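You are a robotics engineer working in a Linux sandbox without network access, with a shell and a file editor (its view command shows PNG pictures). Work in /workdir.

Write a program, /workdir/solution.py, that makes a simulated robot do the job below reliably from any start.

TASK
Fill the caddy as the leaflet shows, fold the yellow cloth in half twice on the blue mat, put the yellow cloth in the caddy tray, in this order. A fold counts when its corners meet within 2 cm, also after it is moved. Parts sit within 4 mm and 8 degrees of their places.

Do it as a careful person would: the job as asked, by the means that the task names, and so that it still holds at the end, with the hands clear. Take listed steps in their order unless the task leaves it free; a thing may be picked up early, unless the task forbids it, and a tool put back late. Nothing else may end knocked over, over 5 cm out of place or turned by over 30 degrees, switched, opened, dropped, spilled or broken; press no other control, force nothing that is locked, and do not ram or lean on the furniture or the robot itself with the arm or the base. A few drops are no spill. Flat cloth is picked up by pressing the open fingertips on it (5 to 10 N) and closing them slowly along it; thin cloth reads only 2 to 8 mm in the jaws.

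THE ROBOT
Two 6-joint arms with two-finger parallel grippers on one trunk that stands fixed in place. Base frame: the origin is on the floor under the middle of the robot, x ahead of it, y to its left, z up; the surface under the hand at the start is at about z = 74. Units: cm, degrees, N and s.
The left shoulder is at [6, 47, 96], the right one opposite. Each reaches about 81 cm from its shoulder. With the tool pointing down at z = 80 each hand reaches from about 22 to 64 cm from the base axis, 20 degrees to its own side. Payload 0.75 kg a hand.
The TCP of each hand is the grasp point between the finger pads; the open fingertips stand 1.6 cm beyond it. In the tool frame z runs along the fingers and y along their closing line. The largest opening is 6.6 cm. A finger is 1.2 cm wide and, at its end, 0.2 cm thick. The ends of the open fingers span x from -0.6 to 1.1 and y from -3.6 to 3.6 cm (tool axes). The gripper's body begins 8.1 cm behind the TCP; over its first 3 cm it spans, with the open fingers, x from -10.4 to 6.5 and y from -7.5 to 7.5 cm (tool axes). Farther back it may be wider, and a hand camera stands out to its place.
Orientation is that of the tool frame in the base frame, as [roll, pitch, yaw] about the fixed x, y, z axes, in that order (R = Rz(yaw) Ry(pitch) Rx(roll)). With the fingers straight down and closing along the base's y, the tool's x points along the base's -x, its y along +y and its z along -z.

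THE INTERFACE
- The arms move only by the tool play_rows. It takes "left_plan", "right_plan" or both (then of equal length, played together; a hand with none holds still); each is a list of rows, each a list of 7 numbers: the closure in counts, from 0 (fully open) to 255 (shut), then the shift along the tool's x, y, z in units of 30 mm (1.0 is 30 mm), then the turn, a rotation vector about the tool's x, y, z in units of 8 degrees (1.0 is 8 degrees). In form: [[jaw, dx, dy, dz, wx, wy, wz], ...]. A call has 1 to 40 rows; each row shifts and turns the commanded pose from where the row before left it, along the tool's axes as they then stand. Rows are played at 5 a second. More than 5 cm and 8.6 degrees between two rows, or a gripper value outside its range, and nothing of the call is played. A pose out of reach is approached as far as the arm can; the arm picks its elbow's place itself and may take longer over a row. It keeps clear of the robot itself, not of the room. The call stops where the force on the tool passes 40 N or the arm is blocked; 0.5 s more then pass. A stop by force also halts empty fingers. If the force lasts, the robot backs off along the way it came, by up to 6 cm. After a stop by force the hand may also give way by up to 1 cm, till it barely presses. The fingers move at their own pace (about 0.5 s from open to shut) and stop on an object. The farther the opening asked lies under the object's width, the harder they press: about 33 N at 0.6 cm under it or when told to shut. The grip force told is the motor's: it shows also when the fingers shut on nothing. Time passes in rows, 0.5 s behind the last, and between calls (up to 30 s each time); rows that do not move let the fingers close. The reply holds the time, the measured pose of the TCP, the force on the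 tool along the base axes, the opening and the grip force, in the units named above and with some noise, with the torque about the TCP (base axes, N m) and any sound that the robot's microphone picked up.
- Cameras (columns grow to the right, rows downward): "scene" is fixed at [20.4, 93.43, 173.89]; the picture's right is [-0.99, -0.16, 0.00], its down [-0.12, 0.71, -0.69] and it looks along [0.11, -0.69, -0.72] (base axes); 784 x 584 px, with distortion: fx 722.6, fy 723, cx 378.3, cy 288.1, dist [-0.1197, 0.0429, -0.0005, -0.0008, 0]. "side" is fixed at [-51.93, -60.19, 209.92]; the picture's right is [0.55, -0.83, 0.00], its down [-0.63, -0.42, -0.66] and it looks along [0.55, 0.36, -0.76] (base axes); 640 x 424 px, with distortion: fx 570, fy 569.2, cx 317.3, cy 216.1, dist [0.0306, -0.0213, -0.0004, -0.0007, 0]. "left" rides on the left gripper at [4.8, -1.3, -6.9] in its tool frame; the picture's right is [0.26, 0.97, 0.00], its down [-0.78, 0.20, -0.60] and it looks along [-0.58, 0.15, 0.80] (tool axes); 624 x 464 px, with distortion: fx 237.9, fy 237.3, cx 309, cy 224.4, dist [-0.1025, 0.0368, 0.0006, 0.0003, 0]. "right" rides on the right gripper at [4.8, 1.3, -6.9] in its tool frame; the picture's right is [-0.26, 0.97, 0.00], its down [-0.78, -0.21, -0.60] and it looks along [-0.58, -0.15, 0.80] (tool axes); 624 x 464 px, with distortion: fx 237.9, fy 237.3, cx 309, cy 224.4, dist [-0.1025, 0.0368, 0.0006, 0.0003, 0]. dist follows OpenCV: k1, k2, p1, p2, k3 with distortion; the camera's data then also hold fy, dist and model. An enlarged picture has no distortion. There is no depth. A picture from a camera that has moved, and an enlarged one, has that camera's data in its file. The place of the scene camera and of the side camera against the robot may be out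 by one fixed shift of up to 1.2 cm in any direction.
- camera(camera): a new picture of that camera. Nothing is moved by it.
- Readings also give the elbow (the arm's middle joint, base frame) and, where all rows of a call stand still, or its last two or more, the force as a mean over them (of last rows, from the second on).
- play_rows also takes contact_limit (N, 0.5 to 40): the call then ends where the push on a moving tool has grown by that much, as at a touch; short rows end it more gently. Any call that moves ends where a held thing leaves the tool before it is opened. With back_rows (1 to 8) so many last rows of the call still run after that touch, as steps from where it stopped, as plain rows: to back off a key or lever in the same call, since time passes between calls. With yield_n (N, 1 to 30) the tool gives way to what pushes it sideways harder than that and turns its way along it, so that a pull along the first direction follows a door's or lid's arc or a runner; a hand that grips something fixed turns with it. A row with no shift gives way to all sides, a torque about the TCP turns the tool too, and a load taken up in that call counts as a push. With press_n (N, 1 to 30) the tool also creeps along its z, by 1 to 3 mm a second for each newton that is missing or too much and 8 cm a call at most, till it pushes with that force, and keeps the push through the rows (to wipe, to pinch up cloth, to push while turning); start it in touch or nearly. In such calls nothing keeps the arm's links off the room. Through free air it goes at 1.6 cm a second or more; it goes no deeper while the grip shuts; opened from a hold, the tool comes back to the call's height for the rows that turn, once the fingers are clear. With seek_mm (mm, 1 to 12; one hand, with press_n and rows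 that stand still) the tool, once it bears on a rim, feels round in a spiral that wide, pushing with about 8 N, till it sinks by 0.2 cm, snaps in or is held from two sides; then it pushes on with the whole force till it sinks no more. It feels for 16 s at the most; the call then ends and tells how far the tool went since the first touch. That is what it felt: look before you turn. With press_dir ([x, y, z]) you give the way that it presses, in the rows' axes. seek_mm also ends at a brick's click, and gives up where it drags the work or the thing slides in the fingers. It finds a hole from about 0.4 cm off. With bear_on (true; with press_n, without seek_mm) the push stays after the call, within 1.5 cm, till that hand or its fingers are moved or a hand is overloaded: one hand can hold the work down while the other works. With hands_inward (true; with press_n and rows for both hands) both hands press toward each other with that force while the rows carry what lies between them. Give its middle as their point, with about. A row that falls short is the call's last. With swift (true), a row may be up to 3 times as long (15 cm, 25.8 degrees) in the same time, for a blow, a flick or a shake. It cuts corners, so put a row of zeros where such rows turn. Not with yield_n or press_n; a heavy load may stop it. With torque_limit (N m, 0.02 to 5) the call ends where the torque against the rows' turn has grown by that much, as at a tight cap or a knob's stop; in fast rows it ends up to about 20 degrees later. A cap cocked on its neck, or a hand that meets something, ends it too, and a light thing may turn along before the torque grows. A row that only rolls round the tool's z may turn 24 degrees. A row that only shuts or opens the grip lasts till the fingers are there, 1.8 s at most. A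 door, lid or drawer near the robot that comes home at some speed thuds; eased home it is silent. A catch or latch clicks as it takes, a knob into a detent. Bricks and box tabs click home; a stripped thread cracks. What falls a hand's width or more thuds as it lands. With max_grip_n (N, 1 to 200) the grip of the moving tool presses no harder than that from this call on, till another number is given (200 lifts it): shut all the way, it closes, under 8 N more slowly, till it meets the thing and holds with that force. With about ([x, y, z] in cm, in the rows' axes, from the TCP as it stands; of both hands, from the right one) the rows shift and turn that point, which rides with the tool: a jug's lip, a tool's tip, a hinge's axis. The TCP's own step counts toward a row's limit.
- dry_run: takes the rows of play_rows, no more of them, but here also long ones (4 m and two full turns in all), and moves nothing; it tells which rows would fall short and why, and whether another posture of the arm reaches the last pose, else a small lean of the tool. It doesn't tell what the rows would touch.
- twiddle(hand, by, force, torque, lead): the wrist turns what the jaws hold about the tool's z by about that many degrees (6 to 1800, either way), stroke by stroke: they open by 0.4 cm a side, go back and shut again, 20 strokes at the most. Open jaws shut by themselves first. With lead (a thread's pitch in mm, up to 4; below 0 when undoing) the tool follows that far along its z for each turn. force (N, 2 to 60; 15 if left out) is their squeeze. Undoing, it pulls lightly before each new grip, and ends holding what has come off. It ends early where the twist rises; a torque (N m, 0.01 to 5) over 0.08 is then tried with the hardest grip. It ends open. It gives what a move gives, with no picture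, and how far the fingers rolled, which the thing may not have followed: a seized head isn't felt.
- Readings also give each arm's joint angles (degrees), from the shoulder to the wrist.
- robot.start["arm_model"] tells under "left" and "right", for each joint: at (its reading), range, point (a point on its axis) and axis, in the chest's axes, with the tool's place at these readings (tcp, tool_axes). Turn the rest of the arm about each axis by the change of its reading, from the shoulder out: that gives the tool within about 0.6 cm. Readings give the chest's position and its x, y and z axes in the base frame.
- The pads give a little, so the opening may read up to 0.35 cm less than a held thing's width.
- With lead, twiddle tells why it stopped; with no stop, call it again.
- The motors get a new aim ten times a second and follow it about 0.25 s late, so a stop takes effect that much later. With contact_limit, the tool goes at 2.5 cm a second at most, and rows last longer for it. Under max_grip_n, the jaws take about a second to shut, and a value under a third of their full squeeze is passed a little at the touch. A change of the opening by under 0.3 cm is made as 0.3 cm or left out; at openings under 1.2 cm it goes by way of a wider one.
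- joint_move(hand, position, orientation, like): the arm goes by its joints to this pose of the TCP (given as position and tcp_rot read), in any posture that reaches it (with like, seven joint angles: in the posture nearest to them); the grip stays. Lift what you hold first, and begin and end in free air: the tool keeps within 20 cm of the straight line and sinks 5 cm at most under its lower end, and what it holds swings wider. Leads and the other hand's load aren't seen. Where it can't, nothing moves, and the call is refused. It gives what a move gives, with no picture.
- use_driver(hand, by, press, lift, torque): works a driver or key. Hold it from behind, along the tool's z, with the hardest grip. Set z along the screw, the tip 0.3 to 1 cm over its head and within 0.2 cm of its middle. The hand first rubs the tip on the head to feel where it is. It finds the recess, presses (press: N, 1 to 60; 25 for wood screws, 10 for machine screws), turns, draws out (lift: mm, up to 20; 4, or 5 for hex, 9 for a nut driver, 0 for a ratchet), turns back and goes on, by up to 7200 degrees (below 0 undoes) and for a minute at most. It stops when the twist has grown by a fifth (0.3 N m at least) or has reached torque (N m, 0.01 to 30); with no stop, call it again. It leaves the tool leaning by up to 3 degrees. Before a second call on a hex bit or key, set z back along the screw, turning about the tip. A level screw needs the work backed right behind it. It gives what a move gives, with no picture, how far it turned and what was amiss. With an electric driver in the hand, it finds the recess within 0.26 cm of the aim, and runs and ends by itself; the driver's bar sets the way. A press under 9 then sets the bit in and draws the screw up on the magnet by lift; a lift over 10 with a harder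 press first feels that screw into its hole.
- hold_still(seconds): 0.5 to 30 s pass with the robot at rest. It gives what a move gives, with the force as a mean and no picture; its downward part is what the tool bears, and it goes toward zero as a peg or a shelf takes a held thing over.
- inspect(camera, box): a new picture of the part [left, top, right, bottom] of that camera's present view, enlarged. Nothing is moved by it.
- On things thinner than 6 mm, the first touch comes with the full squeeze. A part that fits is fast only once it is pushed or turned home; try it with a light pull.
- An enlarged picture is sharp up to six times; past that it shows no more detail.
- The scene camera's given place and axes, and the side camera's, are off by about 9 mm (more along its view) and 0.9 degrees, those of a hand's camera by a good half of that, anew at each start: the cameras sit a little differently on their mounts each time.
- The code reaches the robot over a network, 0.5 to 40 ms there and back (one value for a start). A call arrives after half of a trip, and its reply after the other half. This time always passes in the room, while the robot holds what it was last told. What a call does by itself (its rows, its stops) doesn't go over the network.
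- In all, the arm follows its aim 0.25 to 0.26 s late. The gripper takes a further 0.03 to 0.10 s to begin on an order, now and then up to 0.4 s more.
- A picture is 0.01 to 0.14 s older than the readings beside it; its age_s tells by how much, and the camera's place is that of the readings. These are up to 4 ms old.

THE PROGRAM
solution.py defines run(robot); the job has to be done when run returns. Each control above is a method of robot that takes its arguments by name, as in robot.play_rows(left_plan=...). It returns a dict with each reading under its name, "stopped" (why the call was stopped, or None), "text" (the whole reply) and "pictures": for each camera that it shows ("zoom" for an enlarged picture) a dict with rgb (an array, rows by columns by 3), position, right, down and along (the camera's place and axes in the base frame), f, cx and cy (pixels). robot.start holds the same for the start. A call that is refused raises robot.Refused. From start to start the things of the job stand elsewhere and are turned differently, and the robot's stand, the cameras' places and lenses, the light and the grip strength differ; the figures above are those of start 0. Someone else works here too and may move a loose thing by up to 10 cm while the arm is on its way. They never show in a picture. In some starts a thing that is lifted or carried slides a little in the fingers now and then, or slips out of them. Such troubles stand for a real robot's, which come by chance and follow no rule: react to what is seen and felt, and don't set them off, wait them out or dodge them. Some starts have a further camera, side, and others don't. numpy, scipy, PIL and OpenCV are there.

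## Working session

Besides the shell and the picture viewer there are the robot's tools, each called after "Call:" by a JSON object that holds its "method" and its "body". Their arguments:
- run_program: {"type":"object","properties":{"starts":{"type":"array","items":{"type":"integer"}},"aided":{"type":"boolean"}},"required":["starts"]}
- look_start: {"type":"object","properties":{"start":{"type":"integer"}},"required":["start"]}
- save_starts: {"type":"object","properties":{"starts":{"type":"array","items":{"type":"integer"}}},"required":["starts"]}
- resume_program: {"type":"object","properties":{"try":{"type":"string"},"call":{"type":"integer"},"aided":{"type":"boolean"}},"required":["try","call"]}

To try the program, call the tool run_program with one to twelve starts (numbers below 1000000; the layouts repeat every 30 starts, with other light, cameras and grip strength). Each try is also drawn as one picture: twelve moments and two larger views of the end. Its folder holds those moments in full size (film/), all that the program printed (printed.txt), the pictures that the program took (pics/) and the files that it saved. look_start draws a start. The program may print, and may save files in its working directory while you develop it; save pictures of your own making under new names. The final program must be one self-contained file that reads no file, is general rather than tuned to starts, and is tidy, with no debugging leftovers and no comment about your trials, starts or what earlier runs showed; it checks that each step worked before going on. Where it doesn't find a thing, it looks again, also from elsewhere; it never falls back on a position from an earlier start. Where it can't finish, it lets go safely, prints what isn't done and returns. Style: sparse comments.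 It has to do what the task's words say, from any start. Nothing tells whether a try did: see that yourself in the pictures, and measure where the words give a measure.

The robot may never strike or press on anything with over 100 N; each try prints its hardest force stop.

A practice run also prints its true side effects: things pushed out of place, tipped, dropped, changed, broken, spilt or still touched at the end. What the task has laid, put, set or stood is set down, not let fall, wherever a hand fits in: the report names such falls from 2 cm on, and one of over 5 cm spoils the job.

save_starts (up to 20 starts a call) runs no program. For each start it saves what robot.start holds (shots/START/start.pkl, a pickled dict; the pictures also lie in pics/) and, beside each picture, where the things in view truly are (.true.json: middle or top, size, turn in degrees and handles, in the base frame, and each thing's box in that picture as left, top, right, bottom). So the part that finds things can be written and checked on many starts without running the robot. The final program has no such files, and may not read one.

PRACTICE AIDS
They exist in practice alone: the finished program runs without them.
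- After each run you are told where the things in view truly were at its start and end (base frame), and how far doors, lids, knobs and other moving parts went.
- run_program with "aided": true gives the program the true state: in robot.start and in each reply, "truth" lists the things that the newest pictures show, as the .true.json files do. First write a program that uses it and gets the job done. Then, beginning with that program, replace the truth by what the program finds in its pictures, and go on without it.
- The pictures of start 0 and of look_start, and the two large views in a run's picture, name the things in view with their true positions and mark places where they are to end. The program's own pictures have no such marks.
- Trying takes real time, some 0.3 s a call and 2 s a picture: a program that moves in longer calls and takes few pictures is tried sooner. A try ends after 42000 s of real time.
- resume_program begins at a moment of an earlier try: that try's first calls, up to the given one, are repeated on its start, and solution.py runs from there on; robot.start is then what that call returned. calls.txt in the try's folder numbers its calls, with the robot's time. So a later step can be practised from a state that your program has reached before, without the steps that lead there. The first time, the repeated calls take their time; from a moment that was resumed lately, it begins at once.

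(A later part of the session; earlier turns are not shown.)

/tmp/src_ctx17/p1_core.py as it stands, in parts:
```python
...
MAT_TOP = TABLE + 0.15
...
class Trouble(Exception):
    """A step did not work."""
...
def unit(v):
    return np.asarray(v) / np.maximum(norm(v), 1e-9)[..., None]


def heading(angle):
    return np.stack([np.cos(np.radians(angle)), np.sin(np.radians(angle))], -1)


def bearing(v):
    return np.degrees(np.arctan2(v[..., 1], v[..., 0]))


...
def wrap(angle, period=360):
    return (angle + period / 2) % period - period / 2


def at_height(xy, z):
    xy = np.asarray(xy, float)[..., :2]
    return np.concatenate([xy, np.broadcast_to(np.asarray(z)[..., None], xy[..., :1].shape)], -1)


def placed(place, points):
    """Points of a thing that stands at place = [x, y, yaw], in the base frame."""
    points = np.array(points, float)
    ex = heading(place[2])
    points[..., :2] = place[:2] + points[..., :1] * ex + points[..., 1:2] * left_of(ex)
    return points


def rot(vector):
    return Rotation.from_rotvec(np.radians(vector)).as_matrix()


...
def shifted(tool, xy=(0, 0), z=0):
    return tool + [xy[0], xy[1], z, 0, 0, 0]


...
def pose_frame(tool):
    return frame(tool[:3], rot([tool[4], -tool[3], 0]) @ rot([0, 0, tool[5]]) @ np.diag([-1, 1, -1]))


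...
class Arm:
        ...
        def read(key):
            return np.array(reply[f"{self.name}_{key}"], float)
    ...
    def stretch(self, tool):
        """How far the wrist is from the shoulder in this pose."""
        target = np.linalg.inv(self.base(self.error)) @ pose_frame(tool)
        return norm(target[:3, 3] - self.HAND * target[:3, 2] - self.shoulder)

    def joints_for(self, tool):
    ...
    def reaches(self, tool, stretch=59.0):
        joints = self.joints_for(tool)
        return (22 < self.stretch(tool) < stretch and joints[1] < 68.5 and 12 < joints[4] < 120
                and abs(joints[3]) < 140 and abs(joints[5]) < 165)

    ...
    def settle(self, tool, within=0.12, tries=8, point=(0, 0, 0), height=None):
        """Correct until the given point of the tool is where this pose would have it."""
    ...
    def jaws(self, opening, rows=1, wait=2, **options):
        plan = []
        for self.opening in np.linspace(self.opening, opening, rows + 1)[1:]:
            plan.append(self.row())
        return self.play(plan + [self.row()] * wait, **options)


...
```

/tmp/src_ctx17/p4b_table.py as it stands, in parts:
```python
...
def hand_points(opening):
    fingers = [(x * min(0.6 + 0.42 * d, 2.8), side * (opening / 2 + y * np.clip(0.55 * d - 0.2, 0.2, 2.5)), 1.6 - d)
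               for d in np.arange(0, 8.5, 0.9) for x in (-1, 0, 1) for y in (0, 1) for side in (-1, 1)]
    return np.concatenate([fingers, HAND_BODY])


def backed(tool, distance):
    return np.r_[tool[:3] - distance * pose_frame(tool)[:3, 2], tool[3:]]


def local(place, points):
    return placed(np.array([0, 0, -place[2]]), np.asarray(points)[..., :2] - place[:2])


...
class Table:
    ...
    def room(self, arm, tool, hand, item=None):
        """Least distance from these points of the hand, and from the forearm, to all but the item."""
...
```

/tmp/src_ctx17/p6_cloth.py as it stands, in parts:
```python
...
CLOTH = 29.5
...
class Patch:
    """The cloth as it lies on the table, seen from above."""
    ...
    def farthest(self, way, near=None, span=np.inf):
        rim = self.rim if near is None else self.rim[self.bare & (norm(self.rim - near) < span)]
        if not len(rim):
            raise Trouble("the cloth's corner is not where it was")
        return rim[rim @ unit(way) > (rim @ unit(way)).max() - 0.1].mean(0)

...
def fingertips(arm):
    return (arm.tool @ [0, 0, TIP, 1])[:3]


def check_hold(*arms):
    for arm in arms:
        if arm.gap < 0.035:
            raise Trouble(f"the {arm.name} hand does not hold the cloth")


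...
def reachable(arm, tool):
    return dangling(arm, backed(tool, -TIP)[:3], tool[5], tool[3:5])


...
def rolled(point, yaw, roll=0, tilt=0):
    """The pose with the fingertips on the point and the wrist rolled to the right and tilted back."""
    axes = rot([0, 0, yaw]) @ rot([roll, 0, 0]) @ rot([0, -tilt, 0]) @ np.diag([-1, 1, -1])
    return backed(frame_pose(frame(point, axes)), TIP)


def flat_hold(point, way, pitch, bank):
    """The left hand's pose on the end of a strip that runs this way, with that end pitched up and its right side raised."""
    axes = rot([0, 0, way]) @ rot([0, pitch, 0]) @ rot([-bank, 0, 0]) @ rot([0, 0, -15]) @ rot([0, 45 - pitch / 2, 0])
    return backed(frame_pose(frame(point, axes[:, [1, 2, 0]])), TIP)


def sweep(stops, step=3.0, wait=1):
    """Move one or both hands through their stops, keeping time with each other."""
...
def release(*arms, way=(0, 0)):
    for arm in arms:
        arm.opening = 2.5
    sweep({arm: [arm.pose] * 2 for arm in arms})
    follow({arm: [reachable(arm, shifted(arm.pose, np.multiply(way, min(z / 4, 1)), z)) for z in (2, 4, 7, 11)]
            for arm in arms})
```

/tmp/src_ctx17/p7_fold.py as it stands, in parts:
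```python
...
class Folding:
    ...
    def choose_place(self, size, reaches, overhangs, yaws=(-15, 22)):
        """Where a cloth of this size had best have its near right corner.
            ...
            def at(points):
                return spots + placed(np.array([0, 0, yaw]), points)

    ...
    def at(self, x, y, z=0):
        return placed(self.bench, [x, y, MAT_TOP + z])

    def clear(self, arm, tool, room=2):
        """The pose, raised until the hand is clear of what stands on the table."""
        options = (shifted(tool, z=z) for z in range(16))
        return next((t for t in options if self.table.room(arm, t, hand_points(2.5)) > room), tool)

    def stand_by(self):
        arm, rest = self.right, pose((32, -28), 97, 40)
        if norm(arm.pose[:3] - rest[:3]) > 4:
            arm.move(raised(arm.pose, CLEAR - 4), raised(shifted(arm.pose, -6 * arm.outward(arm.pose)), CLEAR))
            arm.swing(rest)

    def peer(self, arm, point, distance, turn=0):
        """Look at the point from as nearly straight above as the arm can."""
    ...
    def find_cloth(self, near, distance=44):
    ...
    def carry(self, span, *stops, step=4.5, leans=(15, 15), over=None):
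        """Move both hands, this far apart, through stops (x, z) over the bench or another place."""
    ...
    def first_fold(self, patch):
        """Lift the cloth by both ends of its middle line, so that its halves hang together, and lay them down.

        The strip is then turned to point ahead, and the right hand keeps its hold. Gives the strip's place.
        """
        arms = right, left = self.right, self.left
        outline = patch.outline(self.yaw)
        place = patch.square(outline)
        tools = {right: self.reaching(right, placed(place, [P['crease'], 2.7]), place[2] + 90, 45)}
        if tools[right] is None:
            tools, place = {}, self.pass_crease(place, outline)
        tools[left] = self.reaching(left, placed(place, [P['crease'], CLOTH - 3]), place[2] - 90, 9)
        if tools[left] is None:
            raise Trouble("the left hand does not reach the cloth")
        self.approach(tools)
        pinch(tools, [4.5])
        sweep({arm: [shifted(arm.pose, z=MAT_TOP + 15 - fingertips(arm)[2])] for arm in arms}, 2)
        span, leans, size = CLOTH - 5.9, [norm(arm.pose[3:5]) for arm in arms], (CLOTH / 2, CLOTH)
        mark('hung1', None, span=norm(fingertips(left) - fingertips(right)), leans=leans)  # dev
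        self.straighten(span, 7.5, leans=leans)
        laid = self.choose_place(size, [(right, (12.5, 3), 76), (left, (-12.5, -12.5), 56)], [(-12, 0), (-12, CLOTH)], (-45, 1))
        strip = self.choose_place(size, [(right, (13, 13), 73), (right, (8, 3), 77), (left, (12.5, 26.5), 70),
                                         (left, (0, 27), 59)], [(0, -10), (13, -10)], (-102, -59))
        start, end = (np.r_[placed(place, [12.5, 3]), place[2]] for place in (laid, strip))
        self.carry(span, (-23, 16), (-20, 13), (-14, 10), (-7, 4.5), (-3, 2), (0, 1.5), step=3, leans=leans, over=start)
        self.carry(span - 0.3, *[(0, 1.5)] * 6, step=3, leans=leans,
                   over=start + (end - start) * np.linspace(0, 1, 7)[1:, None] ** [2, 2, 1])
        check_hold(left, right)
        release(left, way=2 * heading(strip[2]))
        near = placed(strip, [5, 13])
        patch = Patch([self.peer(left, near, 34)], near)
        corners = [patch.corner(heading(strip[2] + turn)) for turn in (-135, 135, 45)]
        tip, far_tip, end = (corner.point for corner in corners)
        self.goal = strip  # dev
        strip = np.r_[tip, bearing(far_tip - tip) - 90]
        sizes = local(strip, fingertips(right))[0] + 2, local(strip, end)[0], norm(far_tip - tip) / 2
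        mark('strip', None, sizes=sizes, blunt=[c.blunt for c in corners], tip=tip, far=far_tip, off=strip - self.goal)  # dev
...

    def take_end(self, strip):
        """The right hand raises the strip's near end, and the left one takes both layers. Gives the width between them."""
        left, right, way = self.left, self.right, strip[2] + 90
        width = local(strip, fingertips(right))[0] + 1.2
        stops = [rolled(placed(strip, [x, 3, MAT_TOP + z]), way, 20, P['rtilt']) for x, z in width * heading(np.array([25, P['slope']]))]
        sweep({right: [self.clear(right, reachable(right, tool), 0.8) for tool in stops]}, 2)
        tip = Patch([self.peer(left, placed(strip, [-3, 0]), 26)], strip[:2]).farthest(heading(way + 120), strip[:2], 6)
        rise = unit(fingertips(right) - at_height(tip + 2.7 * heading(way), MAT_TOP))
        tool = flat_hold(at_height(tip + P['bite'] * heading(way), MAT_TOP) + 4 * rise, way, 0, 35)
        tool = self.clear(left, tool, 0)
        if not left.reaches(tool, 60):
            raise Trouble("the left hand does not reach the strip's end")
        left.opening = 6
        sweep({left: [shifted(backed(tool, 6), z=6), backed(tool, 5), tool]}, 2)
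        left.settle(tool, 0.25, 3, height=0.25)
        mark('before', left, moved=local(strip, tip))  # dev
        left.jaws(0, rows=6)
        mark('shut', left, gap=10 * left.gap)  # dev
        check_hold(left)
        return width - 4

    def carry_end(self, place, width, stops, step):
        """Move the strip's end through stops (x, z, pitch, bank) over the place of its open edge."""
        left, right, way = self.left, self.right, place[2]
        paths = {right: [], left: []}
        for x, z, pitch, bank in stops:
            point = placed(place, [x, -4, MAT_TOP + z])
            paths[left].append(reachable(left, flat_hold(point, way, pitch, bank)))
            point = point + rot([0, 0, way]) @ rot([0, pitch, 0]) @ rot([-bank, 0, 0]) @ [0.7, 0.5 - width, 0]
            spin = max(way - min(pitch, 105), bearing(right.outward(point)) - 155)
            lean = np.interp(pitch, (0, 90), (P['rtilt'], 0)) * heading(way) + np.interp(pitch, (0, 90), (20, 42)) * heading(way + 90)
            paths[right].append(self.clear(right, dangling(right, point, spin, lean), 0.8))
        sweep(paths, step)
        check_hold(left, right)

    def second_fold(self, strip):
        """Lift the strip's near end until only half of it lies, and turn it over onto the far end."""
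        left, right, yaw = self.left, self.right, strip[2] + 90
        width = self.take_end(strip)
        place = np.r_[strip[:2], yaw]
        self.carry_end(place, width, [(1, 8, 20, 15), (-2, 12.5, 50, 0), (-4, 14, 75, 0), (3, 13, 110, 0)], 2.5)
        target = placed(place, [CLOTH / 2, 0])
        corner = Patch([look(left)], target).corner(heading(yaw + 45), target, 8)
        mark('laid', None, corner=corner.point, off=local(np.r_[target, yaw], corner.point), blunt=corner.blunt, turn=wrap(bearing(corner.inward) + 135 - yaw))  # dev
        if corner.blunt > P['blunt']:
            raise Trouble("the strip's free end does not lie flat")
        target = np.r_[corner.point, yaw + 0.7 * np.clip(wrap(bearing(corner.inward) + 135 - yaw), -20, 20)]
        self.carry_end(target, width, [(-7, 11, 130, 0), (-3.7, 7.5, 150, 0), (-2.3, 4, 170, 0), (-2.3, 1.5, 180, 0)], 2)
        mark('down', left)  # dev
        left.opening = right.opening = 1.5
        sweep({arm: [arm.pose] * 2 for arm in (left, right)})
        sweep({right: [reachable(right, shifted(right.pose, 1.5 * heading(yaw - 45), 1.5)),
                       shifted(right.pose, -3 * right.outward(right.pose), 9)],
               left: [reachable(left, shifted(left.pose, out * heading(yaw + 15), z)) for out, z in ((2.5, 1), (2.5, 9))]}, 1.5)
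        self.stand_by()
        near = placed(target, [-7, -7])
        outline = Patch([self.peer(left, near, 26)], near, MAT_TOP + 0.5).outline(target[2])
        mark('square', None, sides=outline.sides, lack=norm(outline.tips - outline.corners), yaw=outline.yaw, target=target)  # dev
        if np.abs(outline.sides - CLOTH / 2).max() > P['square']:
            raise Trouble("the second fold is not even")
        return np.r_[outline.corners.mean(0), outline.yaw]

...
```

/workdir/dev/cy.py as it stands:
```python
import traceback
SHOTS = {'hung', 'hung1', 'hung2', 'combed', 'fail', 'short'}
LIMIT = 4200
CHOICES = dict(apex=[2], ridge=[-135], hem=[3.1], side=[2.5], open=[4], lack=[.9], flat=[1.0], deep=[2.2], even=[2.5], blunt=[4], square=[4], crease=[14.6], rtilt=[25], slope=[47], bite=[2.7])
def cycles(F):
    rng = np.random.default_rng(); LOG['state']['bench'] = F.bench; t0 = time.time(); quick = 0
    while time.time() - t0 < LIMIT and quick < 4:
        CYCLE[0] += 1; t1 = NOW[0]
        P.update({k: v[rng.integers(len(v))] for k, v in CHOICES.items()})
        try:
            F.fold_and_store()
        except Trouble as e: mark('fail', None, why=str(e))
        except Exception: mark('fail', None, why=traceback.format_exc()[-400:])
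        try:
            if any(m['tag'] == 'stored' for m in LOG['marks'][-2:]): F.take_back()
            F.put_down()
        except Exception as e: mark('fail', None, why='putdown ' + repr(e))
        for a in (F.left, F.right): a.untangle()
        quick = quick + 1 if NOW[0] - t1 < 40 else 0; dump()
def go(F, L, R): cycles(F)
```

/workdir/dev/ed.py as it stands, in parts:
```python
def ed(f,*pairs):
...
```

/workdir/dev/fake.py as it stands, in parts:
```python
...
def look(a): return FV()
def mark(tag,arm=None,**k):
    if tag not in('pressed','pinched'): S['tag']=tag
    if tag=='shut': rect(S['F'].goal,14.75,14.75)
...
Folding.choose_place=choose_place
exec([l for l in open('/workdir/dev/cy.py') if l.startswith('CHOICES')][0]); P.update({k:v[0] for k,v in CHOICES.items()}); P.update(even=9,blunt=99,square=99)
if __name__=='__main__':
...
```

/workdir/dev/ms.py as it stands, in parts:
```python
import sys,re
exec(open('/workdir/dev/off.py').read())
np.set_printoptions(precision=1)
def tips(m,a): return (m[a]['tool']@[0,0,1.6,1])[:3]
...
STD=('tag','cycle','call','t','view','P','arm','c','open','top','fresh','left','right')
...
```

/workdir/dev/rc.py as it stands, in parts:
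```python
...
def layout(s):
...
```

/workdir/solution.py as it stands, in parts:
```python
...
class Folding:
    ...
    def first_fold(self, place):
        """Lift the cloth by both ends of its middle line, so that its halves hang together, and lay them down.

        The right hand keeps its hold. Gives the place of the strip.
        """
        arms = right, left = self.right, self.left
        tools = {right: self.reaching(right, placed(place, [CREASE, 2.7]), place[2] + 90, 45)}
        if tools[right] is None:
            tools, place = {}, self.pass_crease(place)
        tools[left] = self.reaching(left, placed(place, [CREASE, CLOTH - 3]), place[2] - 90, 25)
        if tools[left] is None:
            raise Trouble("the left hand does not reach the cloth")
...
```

```bash
cd /workdir && cat > /tmp/e1.py <<'E'
exec(open('/workdir/dev/ed.py').read())
ed('src/p7_fold.py',
('        laid = self.choose_place(size,','        check_hold(left, right)\n        release(left, way=2'),
'''        strip = self.choose_place(size, [(right, (12.5, 3), 76), (left, (-10, -9), 55)],
                                  [(-12, 0), (-12, CLOTH), (-9, -9)], (-45, 1))
        self.carry(span, (-23, 16), (-20, 13), (-14, 10), (-7, 4.5), (-3, 2), (0, 1.5), step=3, leans=leans,
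                   over=np.r_[placed(strip, [12.5, 3]), strip[2]])
''',
"The strip is then turned to point ahead, and the right hand keeps its hold.","The right hand keeps its hold.",
('    def take_end(self','        near = placed(target, [-7, -7])'),
'''    def take_end(self, strip):
        """The right hand raises its end of the strip, and the left one takes both layers there."""
        left, right, way = self.left, self.right, strip[2] + 90
        width = local(strip, fingertips(right))[0] + 1.2
        stops = [rolled(placed(strip, [x, 3, MAT_TOP + z]), way, P['rroll'], P['rtilt']) for x, z in width * heading(np.array([25, P['slope']]))]
        sweep({right: [self.clear(right, reachable(right, tool), 0.8) for tool in stops]}, 2)
        tip = Patch([self.peer(left, placed(strip, [-3, 0]), 26)], strip[:2]).farthest(heading(way + 120), strip[:2], 6)
        rise = unit(fingertips(right) - at_height(tip + 2.7 * heading(way), MAT_TOP))
        tool = flat_hold(at_height(tip + P['bite'] * heading(way), MAT_TOP) + P['grip'] * rise, way, 0, P['bank'])
        tool = self.clear(left, tool, 0)
        if not left.reaches(tool, 60):
            raise Trouble("the left hand does not reach the strip's end")
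        left.opening = 6
        sweep({left: [shifted(backed(tool, 6), z=6), self.clear(left, backed(tool, 5), 0), tool]}, 2)
        left.settle(tool, 0.25, 3, height=0.25)
        mark('before', left, moved=local(strip, tip))  # dev
        left.jaws(0, rows=6)
        mark('shut', left, gap=10 * left.gap)  # dev
        check_hold(left)
        release(right)
        self.stand_by()
        mark('alone', left)  # dev

    def carry_end(self, place, stops, step):
        """Move the strip's end through stops (x, z, pitch, bank) along its open edge."""
        left = self.left
        sweep({left: [reachable(left, flat_hold(placed(place, [x, -P['grip'], MAT_TOP + z]), place[2], pitch, bank))
                      for x, z, pitch, bank in stops]}, step)
        check_hold(left)

    def second_fold(self, strip):
        """Lift one end of the strip and turn it over onto the other."""
        left, yaw = self.left, strip[2] + 90
        self.take_end(strip)
        place = np.r_[strip[:2], yaw]
        self.carry_end(place, [(2, 8, 20, 15), (1, 12.5, 50, 0), (1, 14, 75, 0)], 2.5)
        mark('up', left)  # dev
        self.carry_end(place, [(8, 13, 110, 0)], 2.5)
        target = placed(place, [CLOTH / 2 + 5, 0])
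        corner = Patch([look(left)], target).corner(heading(yaw + 45), target, 8)
        mark('laid', None, corner=corner.point, off=local(np.r_[target, yaw], corner.point), blunt=corner.blunt, turn=wrap(bearing(corner.inward) + 135 - yaw))  # dev
        if corner.blunt > P['blunt']:
            raise Trouble("the strip's free end does not lie flat")
        target = np.r_[corner.point, yaw + 0.7 * np.clip(wrap(bearing(corner.inward) + 135 - yaw), -20, 20)]
        self.carry_end(target, [(-7, 11, 130, 0), (-3.7, 7.5, 150, 0)], 2)
        mark('over', left)  # dev
        self.carry_end(target, [(-2.3, 4, 170, 0), (-2.3, 1.5, 180, 0)], 2)
        mark('down', left)  # dev
        left.jaws(1.5)
        sweep({left: [reachable(left, shifted(left.pose, out * heading(yaw), z)) for out, z in ((2.5, 1), (2.5, 9))]}, 1.5)
''')
ed('src/p6_cloth.py','rot([0, 0, -15]) @ rot([0, 45 - pitch / 2, 0])',"rot([0, np.interp(pitch, (0, 180), (P['dive'], -P['rear'])), 0])")
ed('dev/cy.py',"bite=[2.7]","bite=[2.7], grip=[6.5], bank=[42], rroll=[30], dive=[40], rear=[45]")
E
python3 /tmp/e1.py && python3 dev/fake.py 25 20 8 28 4 29 0 9
```

```text
25 31,8,-9/-2 31,9,-15/-2 strip:hands-0.2 shut:hands-0.5 
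20 30,-9,3/-2 30,0,-45/-2 
8 28,16,-3/3 30,24,-36/1 hung1:Rlim-7.0 hung1:Rjump-287.7 strip:hands-0.7 shut:hands-0.7 !square the right hand does not reach the cloth
28 37,12,-12/1 39,20,-45/1 hung1:span-0.1 strip:hands-0.4 shut:hands-0.4 !square the right hand does not reach the cloth
4 27,17,-3/3 30,26,-45/2 hung1:span-0.1 shut:hands-0.5 !square the right hand does not reach the cloth
29 29,6,3/6 29,9,-9/-2 strip:hands-0.6 shut:hands-0.6 
0 31,5,-12/-2 32,6,-24/-2 
9 29,7,-6/-2 29,9,-15/-2 hung:Rroom-0.1 shut:hands-0.1 
```

```bash
cd /workdir && cat > /tmp/k2.py <<'E'
exec(open('/workdir/dev/rc.py').read().split("if __name__")[0])
np.set_printoptions(precision=1,suppress=True,linewidth=200)
for n,strip in ((25,(31,9,-15)),(4,(30,26,-45)),(28,(39,20,-45))):
  F,L,R=layout(n); strip=np.array(strip,float); way=strip[2]+90
  for g,rr,rt,dive,bank,op in ((6.5,30,25,40,42,6),(6.5,45,25,40,42,6),(6.5,30,10,40,42,6),(6.5,30,25,30,42,6),(5.5,30,25,40,42,6),(6.5,10,25,40,42,6)):
    P.update(dive=dive)
    r=reachable(R,rolled(placed(strip,[13.7*.68,3,MAT_TOP+13.7*.73]),way,rr,rt))
    t=flat_hold(placed(strip,[g*.68,2.7,MAT_TOP+g*.73]),way,0,bank)
    a=hand_points(op); b=hand_points(0); A=pose_frame(t);B=pose_frame(r)
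    d,i=KDTree(a@A[:3,:3].T+A[:3,3]).query(b@B[:3,:3].T+B[:3,3]); k=d.argmin()
    print(n,(g,rr,rt,dive,bank),'d %.1f'%d[k],a[i[k]],b[k],'R lean',r[3:5],'st %.1f'%L.stretch(t),L.joints_for(t)[3:],'room %.1f'%F.table.room(L,t,hand_points(6)))
E
python3 /tmp/k2.py
```

```text
25 (6.5, 30, 25, 40, 42) d 0.8 [-10.6   2.4  -9.7] [ 2.4  7.5 -7. ] R lean [-16.1  39.3] st 53.3 [ 51.4  92.5 -93.6] room 2.2
25 (6.5, 45, 25, 40, 42) d 1.4 [-10.6   0.8  -9.7] [ 2.4  7.5 -7. ] R lean [-26.   49.4] st 53.3 [ 51.4  92.5 -93.6] room 2.2
25 (6.5, 30, 10, 40, 42) d 0.8 [-10.6   2.4 -11.1] [ 2.4  7.5 -8.4] R lean [-13.9  37.4] st 53.3 [ 51.4  92.5 -93.6] room 2.2
25 (6.5, 30, 25, 30, 42) d 0.7 [-10.6  -2.4  -9.7] [ 6.7  2.4 -8.2] R lean [-16.1  39.3] st 56.5 [ 52.2 105.5 -89. ] room -0.1
25 (5.5, 30, 25, 40, 42) d 1.0 [-10.6   2.4  -9.7] [ 2.4  7.5 -7. ] R lean [-16.1  39.3] st 53.0 [ 51.  92. -95.] room 1.5
25 (6.5, 10, 25, 40, 42) d 0.3 [-10.6  -0.8  -9.7] [ 5.5  2.4 -8.2] R lean [-1.5 28.4] st 53.3 [ 51.4  92.5 -93.6] room 2.2
4 (6.5, 30, 25, 40, 42) d 0.5 [-10.6   0.8  -9.7] [ 2.4  7.5 -7. ] R lean [ 6.  53.6] st 30.2 [  87.1   61.1 -121.5] room 0.9
4 (6.5, 45, 25, 40, 42) d 1.9 [-10.6  -0.8  -9.7] [ 2.4  7.5 -7. ] R lean [-0.2 69.9] st 30.2 [  87.1   61.1 -121.5] room 0.9
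4 (6.5, 30, 10, 40, 42) d 1.1 [-10.6  -0.8  -9.7] [ 2.4  7.5 -7. ] R lean [ 1.5 60. ] st 30.2 [  87.1   61.1 -121.5] room 0.9
4 (6.5, 30, 25, 30, 42) d 0.9 [-10.6   2.4  -9.7] [ 2.4  7.5 -7. ] R lean [ 6.  53.6] st 33.4 [  79.2   70.4 -118.2] room -0.6
4 (5.5, 30, 25, 40, 42) d 1.2 [-10.6   0.8  -9.7] [ 2.4  7.5 -7. ] R lean [ 6.  53.6] st 29.7 [  87.7   61.1 -123.9] room 0.2
4 (6.5, 10, 25, 40, 42) d 0.3 [-10.6   0.8 -11.1] [ 1.   5.8 -9.8] R lean [21.1 45.1] st 30.2 [  87.1   61.1 -121.5] room 0.9
28 (6.5, 30, 25, 40, 42) d 0.6 [-10.6   0.8  -9.7] [ 2.4  7.5 -7. ] R lean [ 9.8 54.9] st 39.4 [  87.2   58.2 -105.1] room 2.2
28 (6.5, 45, 25, 40, 42) d 0.6 [-10.6  -2.4  -9.7] [ 2.4  7.5 -7. ] R lean [ 7.7 75.7] st 39.4 [  87.2   58.2 -105.1] room 2.2
28 (6.5, 30, 10, 40, 42) d 0.7 [-10.6  -0.8  -9.7] [ 2.4  7.5 -7. ] R lean [ 7.5 60. ] st 39.4 [  87.2   58.2 -105.1] room 2.2
28 (6.5, 30, 25, 30, 42) d 0.8 [-10.6   2.4  -9.7] [ 2.4  7.5 -7. ] R lean [ 9.8 54.9] st 42.3 [  82.    69.1 -102.4] room -0.1
28 (5.5, 30, 25, 40, 42) d 0.5 [-10.6   0.8  -9.7] [ 2.4  7.5 -7. ] R lean [ 9.8 54.9] st 38.8 [  88.2   58.2 -107.3] room 1.5
28 (6.5, 10, 25, 40, 42) d 0.6 [ -8.9   2.4 -11.1] [ 1.   7.5 -8.4] R lean [22.2 41. ] st 39.4 [  87.2   58.2 -105.1] room 2.2
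```

```bash
cd /workdir && sed -i 's/for n,strip in .*/for n,strip in ((25,(31,14,-45)),(25,(31,14,-60)),(4,(30,22,-60)),(28,(36,15,-60))):/; s/for g,rr,rt,dive,bank,op in .*/for g,rr,rt,dive,bank,op in ((6.5,30,25,40,42,6),(6.5,45,20,40,42,6),(6.5,35,10,40,42,6),(6.5,45,5,40,42,6)):/' /tmp/k2.py && python3 /tmp/k2.py
```

```text
25 (6.5, 30, 25, 40, 42) d 1.4 [-10.6  -2.4  -9.7] [ 6.7  2.4 -7. ] R lean [-1.8 37.4] st 41.6 [  74.1   66.  -102.5] room 1.1
25 (6.5, 45, 20, 40, 42) d 3.4 [-10.6  -2.4  -9.7] [ 6.7  2.4 -7. ] R lean [-15.3  45.2] st 41.6 [  74.1   66.  -102.5] room 1.1
25 (6.5, 35, 10, 40, 42) d 3.5 [-10.6  -2.4  -9.7] [ 6.7  2.4 -7. ] R lean [-14.4  36.3] st 41.6 [  74.1   66.  -102.5] room 1.1
25 (6.5, 45, 5, 40, 42) d 4.9 [-10.6  -2.4  -9.7] [ 6.7  2.4 -7. ] R lean [-23.7  42.5] st 41.6 [  74.1   66.  -102.5] room 1.1
25 (6.5, 30, 25, 40, 42) d 1.4 [-10.6  -2.4  -9.7] [ 6.7  2.4 -7. ] R lean [ 8.1 36.4] st 37.9 [  89.4   57.7 -107.7] room 0.9
25 (6.5, 45, 20, 40, 42) d 3.3 [-10.6  -2.4  -9.7] [ 6.7  2.4 -7. ] R lean [-2.8 47.4] st 37.9 [  89.4   57.7 -107.7] room 0.9
25 (6.5, 35, 10, 40, 42) d 4.0 [-10.6  -0.8  -9.7] [ 6.7  2.4 -7. ] R lean [-8.6 34.4] st 37.9 [  89.4   57.7 -107.7] room 0.9
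25 (6.5, 45, 5, 40, 42) d 5.8 [-10.6  -2.4  -9.7] [ 6.7  2.4 -7. ] R lean [-18.1  40.8] st 37.9 [  89.4   57.7 -107.7] room 0.9
4 (6.5, 30, 25, 40, 42) d 1.4 [-10.6  -2.4  -9.7] [ 6.7  2.4 -7. ] R lean [ 8.2 36.4] st 30.1 [  99.3   57.7 -121.8] room 0.2
4 (6.5, 45, 20, 40, 42) d 3.3 [-10.6  -2.4  -9.7] [ 6.7  2.4 -7. ] R lean [-2.8 47.4] st 30.1 [  99.3   57.7 -121.8] room 0.2
4 (6.5, 35, 10, 40, 42) d 3.7 [-10.6  -2.4  -9.7] [ 6.7  2.4 -7. ] R lean [-5.9 39.8] st 30.1 [  99.3   57.7 -121.8] room 0.2
4 (6.5, 45, 5, 40, 42) d 5.4 [-10.6  -2.4  -9.7] [ 6.7  2.4 -7. ] R lean [-15.4  46.1] st 30.1 [  99.3   57.7 -121.8] room 0.2
28 (6.5, 30, 25, 40, 42) d 1.4 [-10.6  -2.4  -9.7] [ 6.7  2.4 -7. ] R lean [ 8.1 36.5] st 38.6 [  95.4   54.  -106.5] room 2.2
28 (6.5, 45, 20, 40, 42) d 3.3 [-10.6  -2.4  -9.7] [ 6.7  2.4 -7. ] R lean [-2.9 47.5] st 38.6 [  95.4   54.  -106.5] room 2.2
28 (6.5, 35, 10, 40, 42) d 4.0 [-10.6  -0.8  -9.7] [ 6.7  2.4 -7. ] R lean [-8.7 34.5] st 38.6 [  95.4   54.  -106.5] room 2.2
28 (6.5, 45, 5, 40, 42) d 5.6 [-10.6  -2.4  -9.7] [ 6.7  2.4 -7. ] R lean [-16.5  43.3] st 38.6 [  95.4   54.  -106.5] room 2.2
```

```bash
cd /workdir && cat > /tmp/e1.py <<'E'
exec(open('/workdir/dev/ed.py').read())
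ed('src/p7_fold.py',"[(right, (12.5, 3), 76), (left, (-10, -9), 55)]","[(right, (9.3, 3), 70), (left, (-10, -9), 55)]","(-45, 1))","(-54, -44))")
ed('dev/cy.py',"rroll=[30]","rroll=[35]","rtilt=[25]","rtilt=[12]")
E
python3 /tmp/e1.py && python3 dev/fake.py 25 20 4 28; cat > /tmp/x.py <<'E'
SHOTS |= {'before','alone','up','over','down'}
def go(F, L, R):
    P.update({k:v[0] for k,v in CHOICES.items()})
    patch=F.find_cloth(F.at(12,14)[:2]); F.second_fold(F.first_fold(patch))
E
dev/mk.sh dev/st55.py dev/rs.py dev/cy.py /tmp/x.py
```

```text
25 31,8,-9/-2 31,15,-54/1 
20 30,-9,3/-2 30,0,-45/-2 
4 27,17,-3/3 25,23,-54/4 hung1:span-0.6 
28 37,12,-12/1 36,17,-54/6 
```

Call:
{"method": "resume_program", "body": {"try": "068_start55", "call": 326, "aided": true}}

```text
start 55: the program ran to its end; ended at 586 s after 55 calls; force stops 0; side effects: none; picture: runs/094_start55/film.png
truly, at the start (base frame, cm): air duster middle [30.6, -3.7, 79.9], turned -101.0 degrees; putty pot middle [28.4, -20.5, 76.8], turned 137.0 degrees; screen spray middle [32.1, -10.4, 79.3], turned 51.0 degrees; swab tube middle [29.6, 2.0, 78.0], turned 95.0 degrees; keyboard brush middle [26.2, -9.1, 77.8], turned -59.0 degrees; yellow cloth middle [55.0, 25.1, 76.1], its own corners [[43.8, 27.1, 75.4], [48.0, 23.1, 74.3], [58.9, 15.5, 74.3], [61.8, 37.7, 74.4]], 30% lying open; blue mat top [50.3, 23.5, 74.2], turned -98.0 degrees; caddy tray top [47.4, -11.4, 74.4], turned -98.0 degrees; caddy middle [50.3, -11.8, 75.5], turned -98.0 degrees
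truly, at the end (base frame, cm): air duster middle [61.0, -6.7, 80.3], turned -157.0 degrees; putty pot middle [60.1, -11.9, 77.2], turned 99.0 degrees; screen spray middle [59.3, -16.6, 79.7], turned 106.0 degrees; swab tube middle [58.4, -20.9, 78.4], turned 101.0 degrees; keyboard brush middle [57.7, -24.6, 78.2], turned -49.0 degrees; yellow cloth middle [46.5, 18.4, 74.9], its own corners [[53.0, 27.1, 74.4], [32.9, 22.2, 74.3], [52.8, 29.0, 74.3], [50.0, 28.0, 74.3]], 35% lying open; blue mat top [50.3, 23.5, 74.2], turned -98.0 degrees; caddy tray top [46.3, -12.6, 74.4], turned -101.0 degrees; caddy middle [49.3, -13.2, 75.5], turned -101.0 degrees; fan carton middle [49.6, 57.4, 75.2], turned -91.0 degrees; paste carton middle [61.5, 56.2, 75.1], turned -14.0 degrees
truly, parts that move: white spares box right side turns from 90 (shut) to 0 (open) degrees: 0 at the start, 0 to 0 on the way, 0 at the end; white spares box right front ear turns from 90 (shut) to 0 (open) degrees: -0 at the start, -0 to -0 on the way, -0 at the end; white spares box right back ear turns from 90 (shut) to 0 (open) degrees: 0 at the start, 0 to 0 on the way, 0 at the end; white spares box right lid wing turns from 90 (shut) to 0 (open) degrees: 0 at the start, 0 to 0 on the way, 0 at the end
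the second fold is not even
t 585.5 178
```

```bash
cd /workdir; python3 dev/ms.py 094 'strip|before|shut|alone|up|laid|over|down|square'; cat dev/vw.py; python3 dev/tg.py 094 'strip|before|shut|alone|up|laid|over|down|square' 3
```

```text
55.0 strip v6 sizes=[15.2,14.2,14.7] blunt=[0.1,0.6,0.4] tip=[32.6,15.3] far=[57.3,31.3] off=[0.4,1.1,-3.1] c [[58.2,31.2,74.5],[32.9,15.4,74.5],[32.3,15.7,74.7],[57.1,32.0,74.8]] L [44.6,18.3,99.7] R [42.4,5.9,75.8]
55.0 before v9 moved=[2.6,-4.0] c [[54.9,28.5,74.5],[32.2,10.5,75.9],[30.2,11.3,75.2],[53.8,29.3,74.8]] L [36.7,10.3,79.2] R [40.4,8.4,84.3]
55.0 shut v10 gap=1.6 c [[54.9,28.5,74.5],[31.6,10.9,75.8],[30.2,11.7,75.9],[53.8,29.3,74.8]] L [36.8,10.2,79.1] R [40.4,8.4,84.3]
55.0 alone v12 c [[54.9,28.5,74.5],[31.1,11.2,75.3],[30.1,12.0,76.2],[53.8,29.2,74.8]] L [36.8,10.2,79.1] R [31.4,-28.0,95.5]
55.0 up v14 c [[52.9,27.1,74.8],[26.8,13.8,74.9],[32.4,15.6,91.3],[50.0,27.9,74.7]] L [36.9,10.8,87.9] R [31.4,-28.0,95.5]
55.0 laid v15 corner=[48.6,28.9] off=[1.0,2.7] blunt=3.2 turn=10.9 c [[52.9,27.1,74.8],[27.9,15.2,76.5],[42.5,20.5,90.3],[50.0,28.0,74.6]] L [42.8,14.0,87.4] R [31.4,-28.0,95.5]
55.0 over v17 c [[52.9,27.2,74.8],[32.9,22.2,74.3],[50.3,28.1,82.0],[50.0,28.0,74.5]] L [49.9,21.6,81.4] R [31.4,-28.0,95.5]
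55.0 down v19 c [[52.9,27.1,74.8],[32.9,22.2,74.3],[49.7,29.5,76.9],[50.0,28.0,74.3]] L [51.2,22.3,75.6] R [31.4,-28.0,95.5]
55.0 square v20 sides=[14.2,15.4,22.8,15.1] lack=[1.9,0.4,0.6,2.0] yaw=24.2 target=[48.6,28.9,40.5] c [[53.0,27.1,74.4],[32.9,22.2,74.3],[52.8,29.0,74.3],[50.0,28.0,74.3]] L [47.8,19.1,91.4] R [31.4,-28.0,95.5]
exec(open('/workdir/dev/off.py').read())
# vw.py RUN ids cols [mask colour]: views with true cloth corners
D=load(sys.argv[1]+('' if '_' in sys.argv[1] else '*')); ids=[int(i) for i in sys.argv[2].split(',')]; cols=int(sys.argv[3]); ims=[]
for i in ids:
    im=cv2.imread(D['files'][i]); l=D['views'][i]
    if l['cam'] in D['arms']:
        v=D['view'](i)
        if len(sys.argv)>4: cv2.drawContours(im,cv2.findContours(np.uint8(v.mask(sys.argv[4])),cv2.RETR_LIST,cv2.CHAIN_APPROX_NONE)[0],-1,(255,0,255),1)
        if 'yellow cloth' in v.truth: dots(im,v.project(np.array(v.truth['yellow cloth']['own_corners'])),(0,0,255),3)
    w=1200//cols; ims.append(cv2.resize(im,(w,w*3//4),interpolation=cv2.INTER_AREA))
mont(ims,'/workdir/view/a.png',cols,1,[str(i) for i in ids])
9
```

View /workdir/view/a.png

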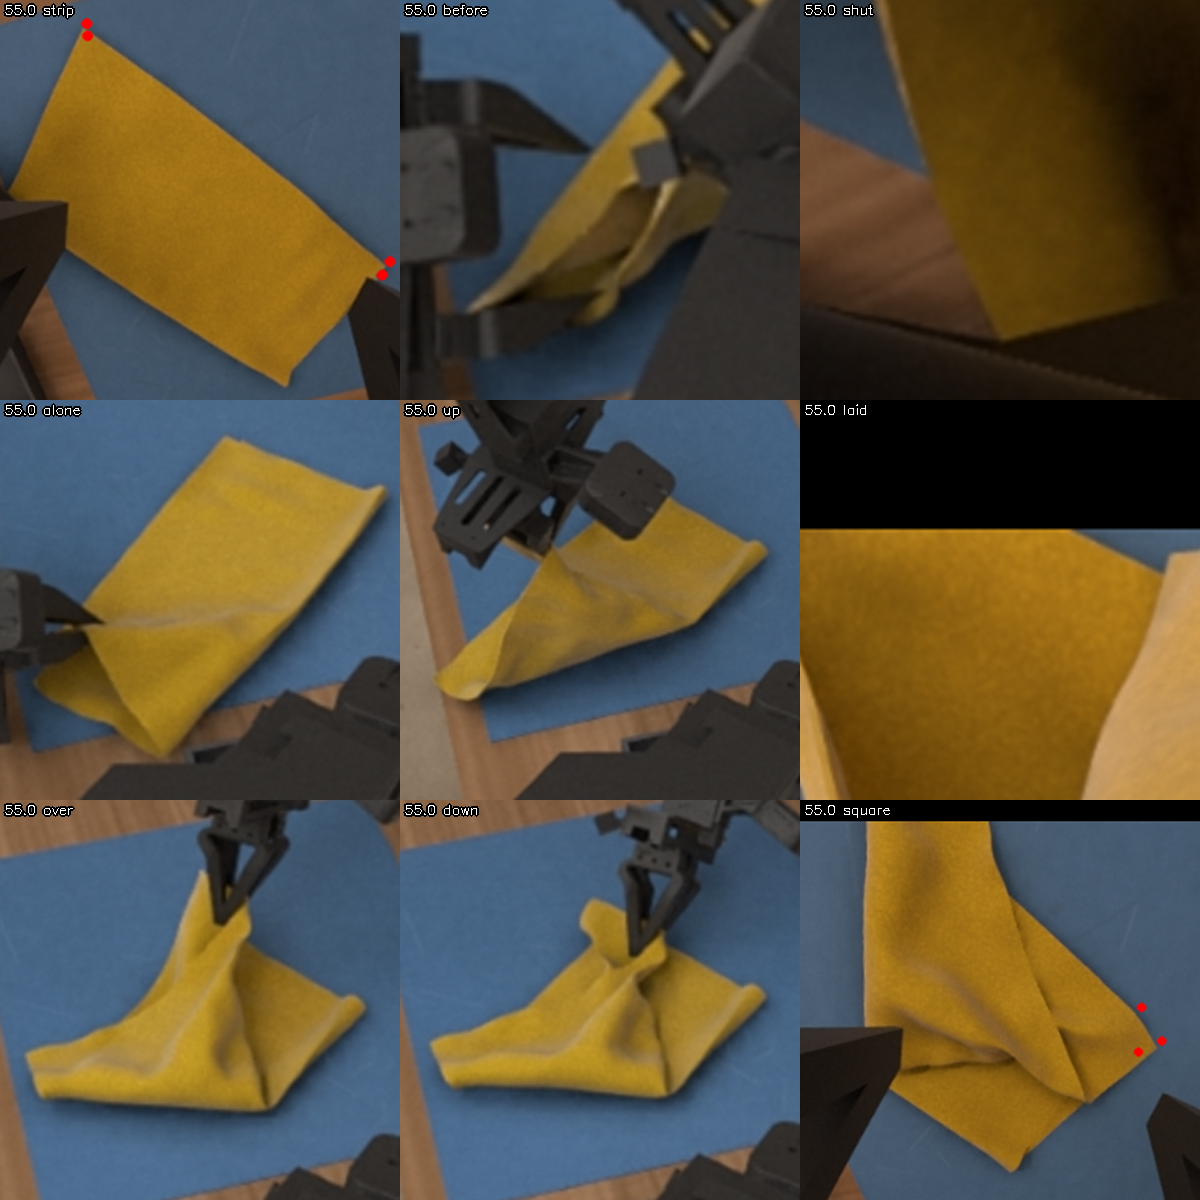

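```bash
cd /workdir; python3 dev/ms.py 093 '.*' | cut -c1-220; grep -n "MARK strip" runs/094_start55/log.txt; head -30 runs/094_start55/calls.txt | tail -3; grep -c . runs/094_start55/calls.txt; python3 dev/tg.py 093 '.*' 4
```

```text
55.0 seen v2 place=[31.5,7.3,-8.3] lacks=[0] c [[64.7,32.9,74.3],[59.9,3.7,74.3],[31.1,7.6,74.3],[35.9,36.7,74.5]] L [50.8,29.5,109.1] R [31.8,-28.0,95.6]
55.0 pressed v3 aim=[[46.5,7.8],[49.9,31.4]] c [[64.7,32.9,74.3],[59.9,3.7,74.3],[31.4,7.5,74.3],[36.1,36.7,74.5]] L [50.0,31.2,74.8] R [46.9,8.4,75.0]
55.0 pinched v4 opening=4.5 gap=[1.9,1.9] c [[62.8,33.3,74.3],[58.3,4.0,74.3],[32.5,7.3,74.3],[37.2,36.7,74.5]] L [49.8,31.3,75.9] R [46.4,8.2,75.0]
55.0 hung1 v5 span=23.7 leans=[44.4,24.9] c [[51.3,35.2,75.8],[46.3,6.2,75.2],[46.3,5.6,74.4],[48.7,35.0,75.5]] L [49.8,31.3,89.1] R [46.5,7.8,88.6]
55.0 strip v6 sizes=[14.1,14.6,15.2] blunt=[1.3,0.2,0.2] tip=[33.8,8.2] far=[40.5,37.8] c [[41.3,38.2,74.5],[34.1,9.4,74.5],[33.5,9.2,74.7],[39.9,38.0,74.8]] L [40.6,19.3,100.0] R [46.3,9.1,76.4]
55.0 lift v7 z=6 lean=[17.8,28.1] c [[41.7,37.8,74.5],[32.9,9.4,74.4],[32.0,9.4,74.6],[40.3,37.7,74.8]] L [17.7,15.1,89.6] R [44.1,8.7,79.5]
55.0 lift v8 z=11 lean=[14.1,21.3] c [[41.9,36.1,74.5],[32.8,7.9,75.2],[31.9,7.8,74.6],[40.5,36.0,74.8]] L [17.6,14.9,91.7] R [40.7,10.7,85.7]
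55.0 lift v9 z=15 lean=[16.1,27.7] c [[42.0,35.8,74.5],[37.6,8.2,75.8],[35.8,7.7,75.8],[40.6,35.7,74.8]] L [17.8,15.0,93.8] R [39.8,12.9,88.4]
55.0 lift v10 z=20 lean=[21.8,37.6] c [[41.9,32.1,74.4],[43.0,11.5,83.1],[40.5,10.6,82.7],[40.5,32.3,74.6]] L [17.8,14.9,96.3] R [40.7,16.2,95.5]
55.0 lift v11 z=27 lean=[30.2,54.7] c [[40.7,28.5,74.3],[47.2,18.2,88.0],[45.3,17.0,87.3],[39.3,28.7,74.3]] L [17.7,14.8,99.8] R [42.6,20.3,100.4]
55.0 lift v12 z=35 lean=[38.4,67.6] c [[38.4,21.2,80.6],[46.8,20.4,96.8],[47.8,23.1,96.1],[38.0,20.9,80.9]] L [17.5,15.2,103.8] R [43.7,21.2,109.4]
5:[26 551 93] MARK strip 6.59 0.19 {'sizes': (np.float64(15.248150900183749), np.float64(14.248927330776818), np.float64(14.68226096457917)), 'blunt': [np.float64(0.12473874077517833), np.float64(0.560774012996868), np.float64(0.43039292563594606)], 'tip': array([32.62, 15.32]), 'far': array([57.29, 31.25]), 'off': array([ 0.39,  1.07, -3.14])}
28 42.5 s camera
29 45.2 s play_rows
30 45.2 s camera
381
11
```

View /workdir/view/a.png

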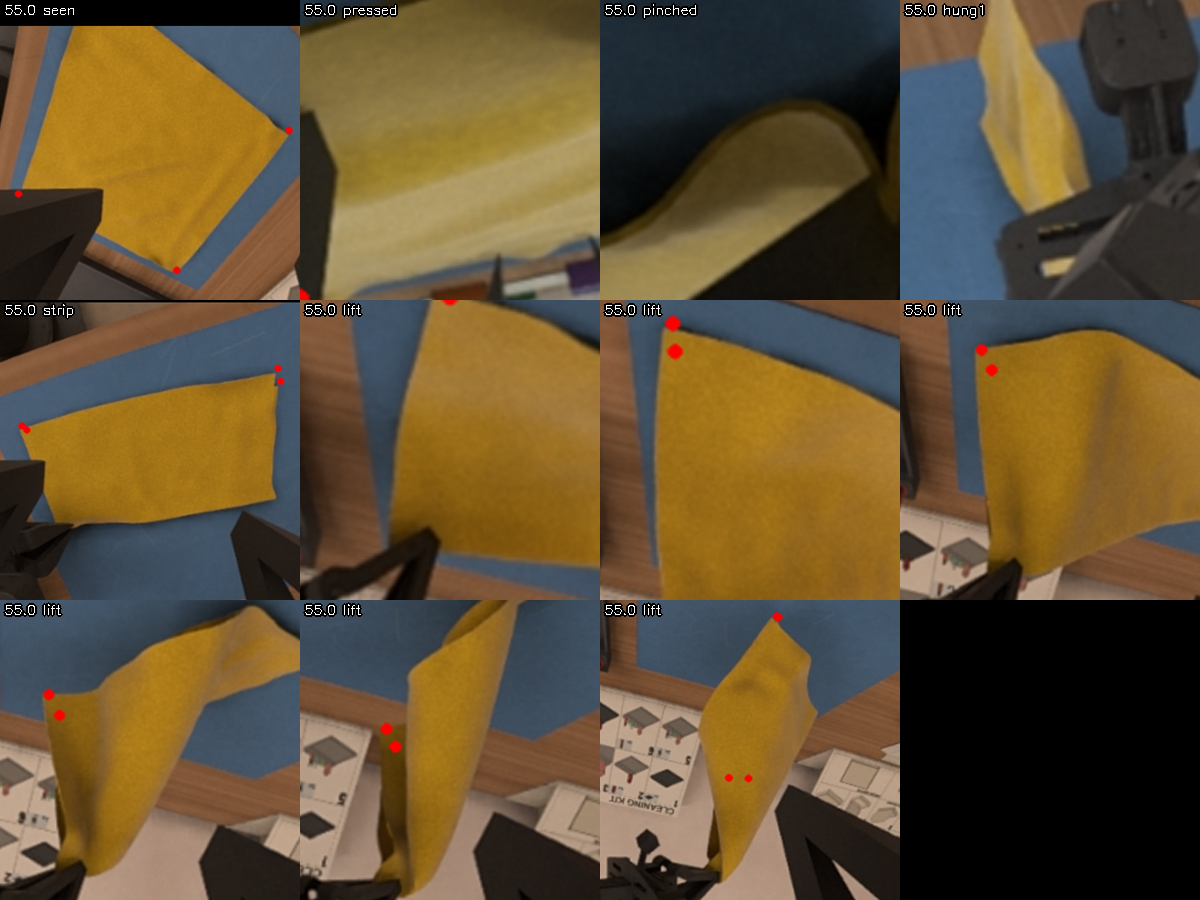

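```bash
cd /workdir && python3 dev/vw.py 094 7,8,9,10 2
```

```text
(no output)
```

View /workdir/view/a.png

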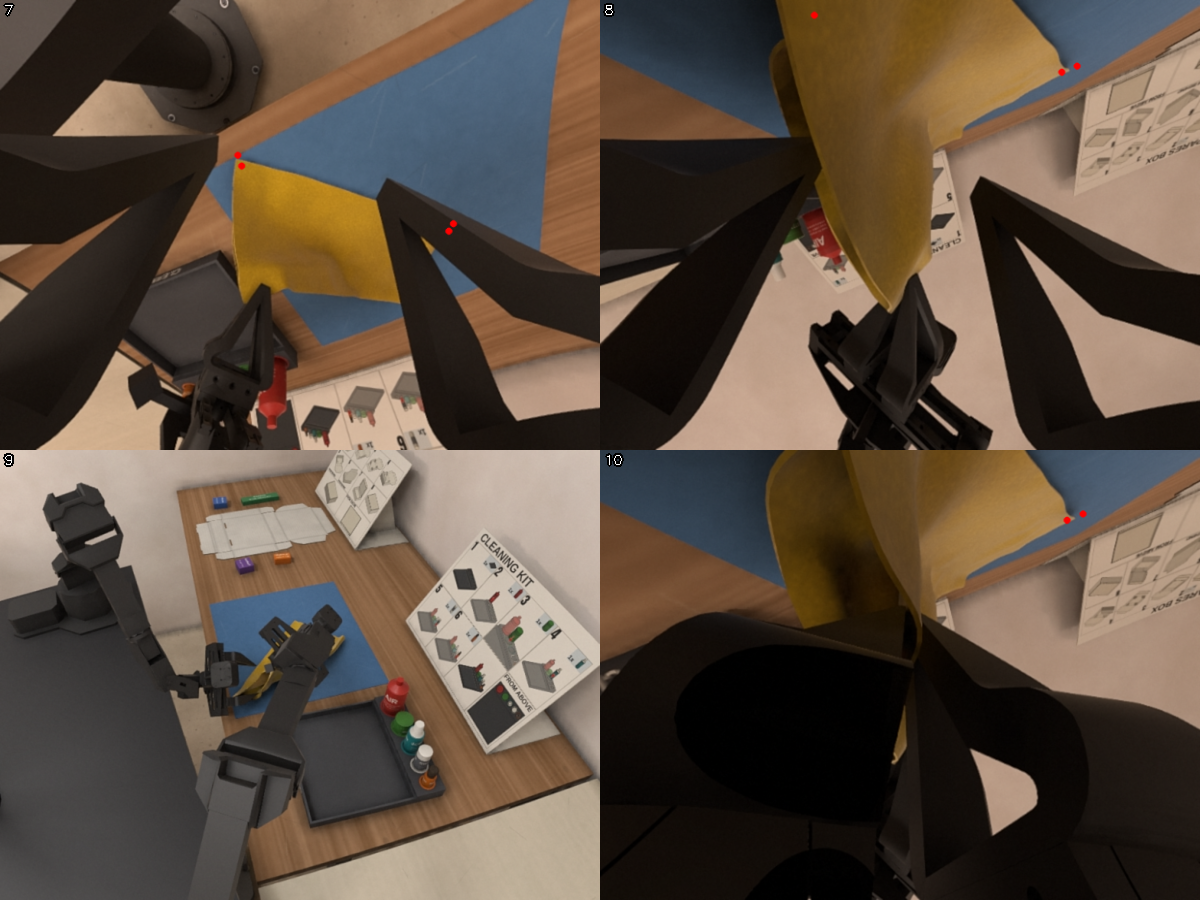

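```bash
cd /workdir && cat > /tmp/e1.py <<'E'
exec(open('/workdir/dev/ed.py').read())
ed('src/p7_fold.py',
("        tool = flat_hold(at_height(tip + P['bite']","        if not left.reaches(tool, 60):"),
'''        self.skew = np.degrees(np.arcsin(rise[:2] @ heading(way)))
        normal = unit(np.cross(rise, at_height(heading(way), 0)))
        point = at_height(tip, MAT_TOP) + P['grip'] * rise + P['bite'] * np.cross(normal, rise)
        tool = self.clear(left, flat_hold(point - 0.7 * normal, way, 0, P['bank']), 0)
        low = self.clear(left, flat_hold(point - P['sag'] * normal, way, 0, P['bank']), 0)
''',
"[shifted(backed(tool, 6), z=6), self.clear(left, backed(tool, 5), 0), tool]","[shifted(low, -5 * heading(way), 8), self.clear(left, shifted(low, -4 * heading(way)), 0), low, tool]",
"place[2], pitch, bank))\n                      for x","place[2], pitch, bank, self.skew))\n                      for x",
"mark('before', left, moved=local(strip, tip))","mark('before', left, moved=local(strip, tip), skew=self.skew)")
ed('src/p6_cloth.py',"def flat_hold(point, way, pitch, bank):","def flat_hold(point, way, pitch, bank, skew=0):","@ rot([-bank, 0, 0]) @","@ rot([-bank, 0, 0]) @ rot([0, 0, -skew]) @")
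ed('dev/cy.py',"grip=[6.5]","grip=[6.5], sag=[1.8]","slope=[47]","slope=[42]","rtilt=[12]","rtilt=[18]")
E
python3 /tmp/e1.py && python3 dev/fake.py 25; cat > /tmp/x.py <<'E'
SHOTS |= {'before','alone','up','over','down'}
def go(F, L, R):
    P.update({k:v[0] for k,v in CHOICES.items()})
    F.second_fold(np.r_[32.62, 15.32, bearing(np.array([57.29-32.62,31.25-15.32]))-90])
E
dev/mk.sh dev/st55.py dev/rs.py dev/cy.py /tmp/x.py
```

```text
25 31,8,-9/-2 31,15,-54/1 
```

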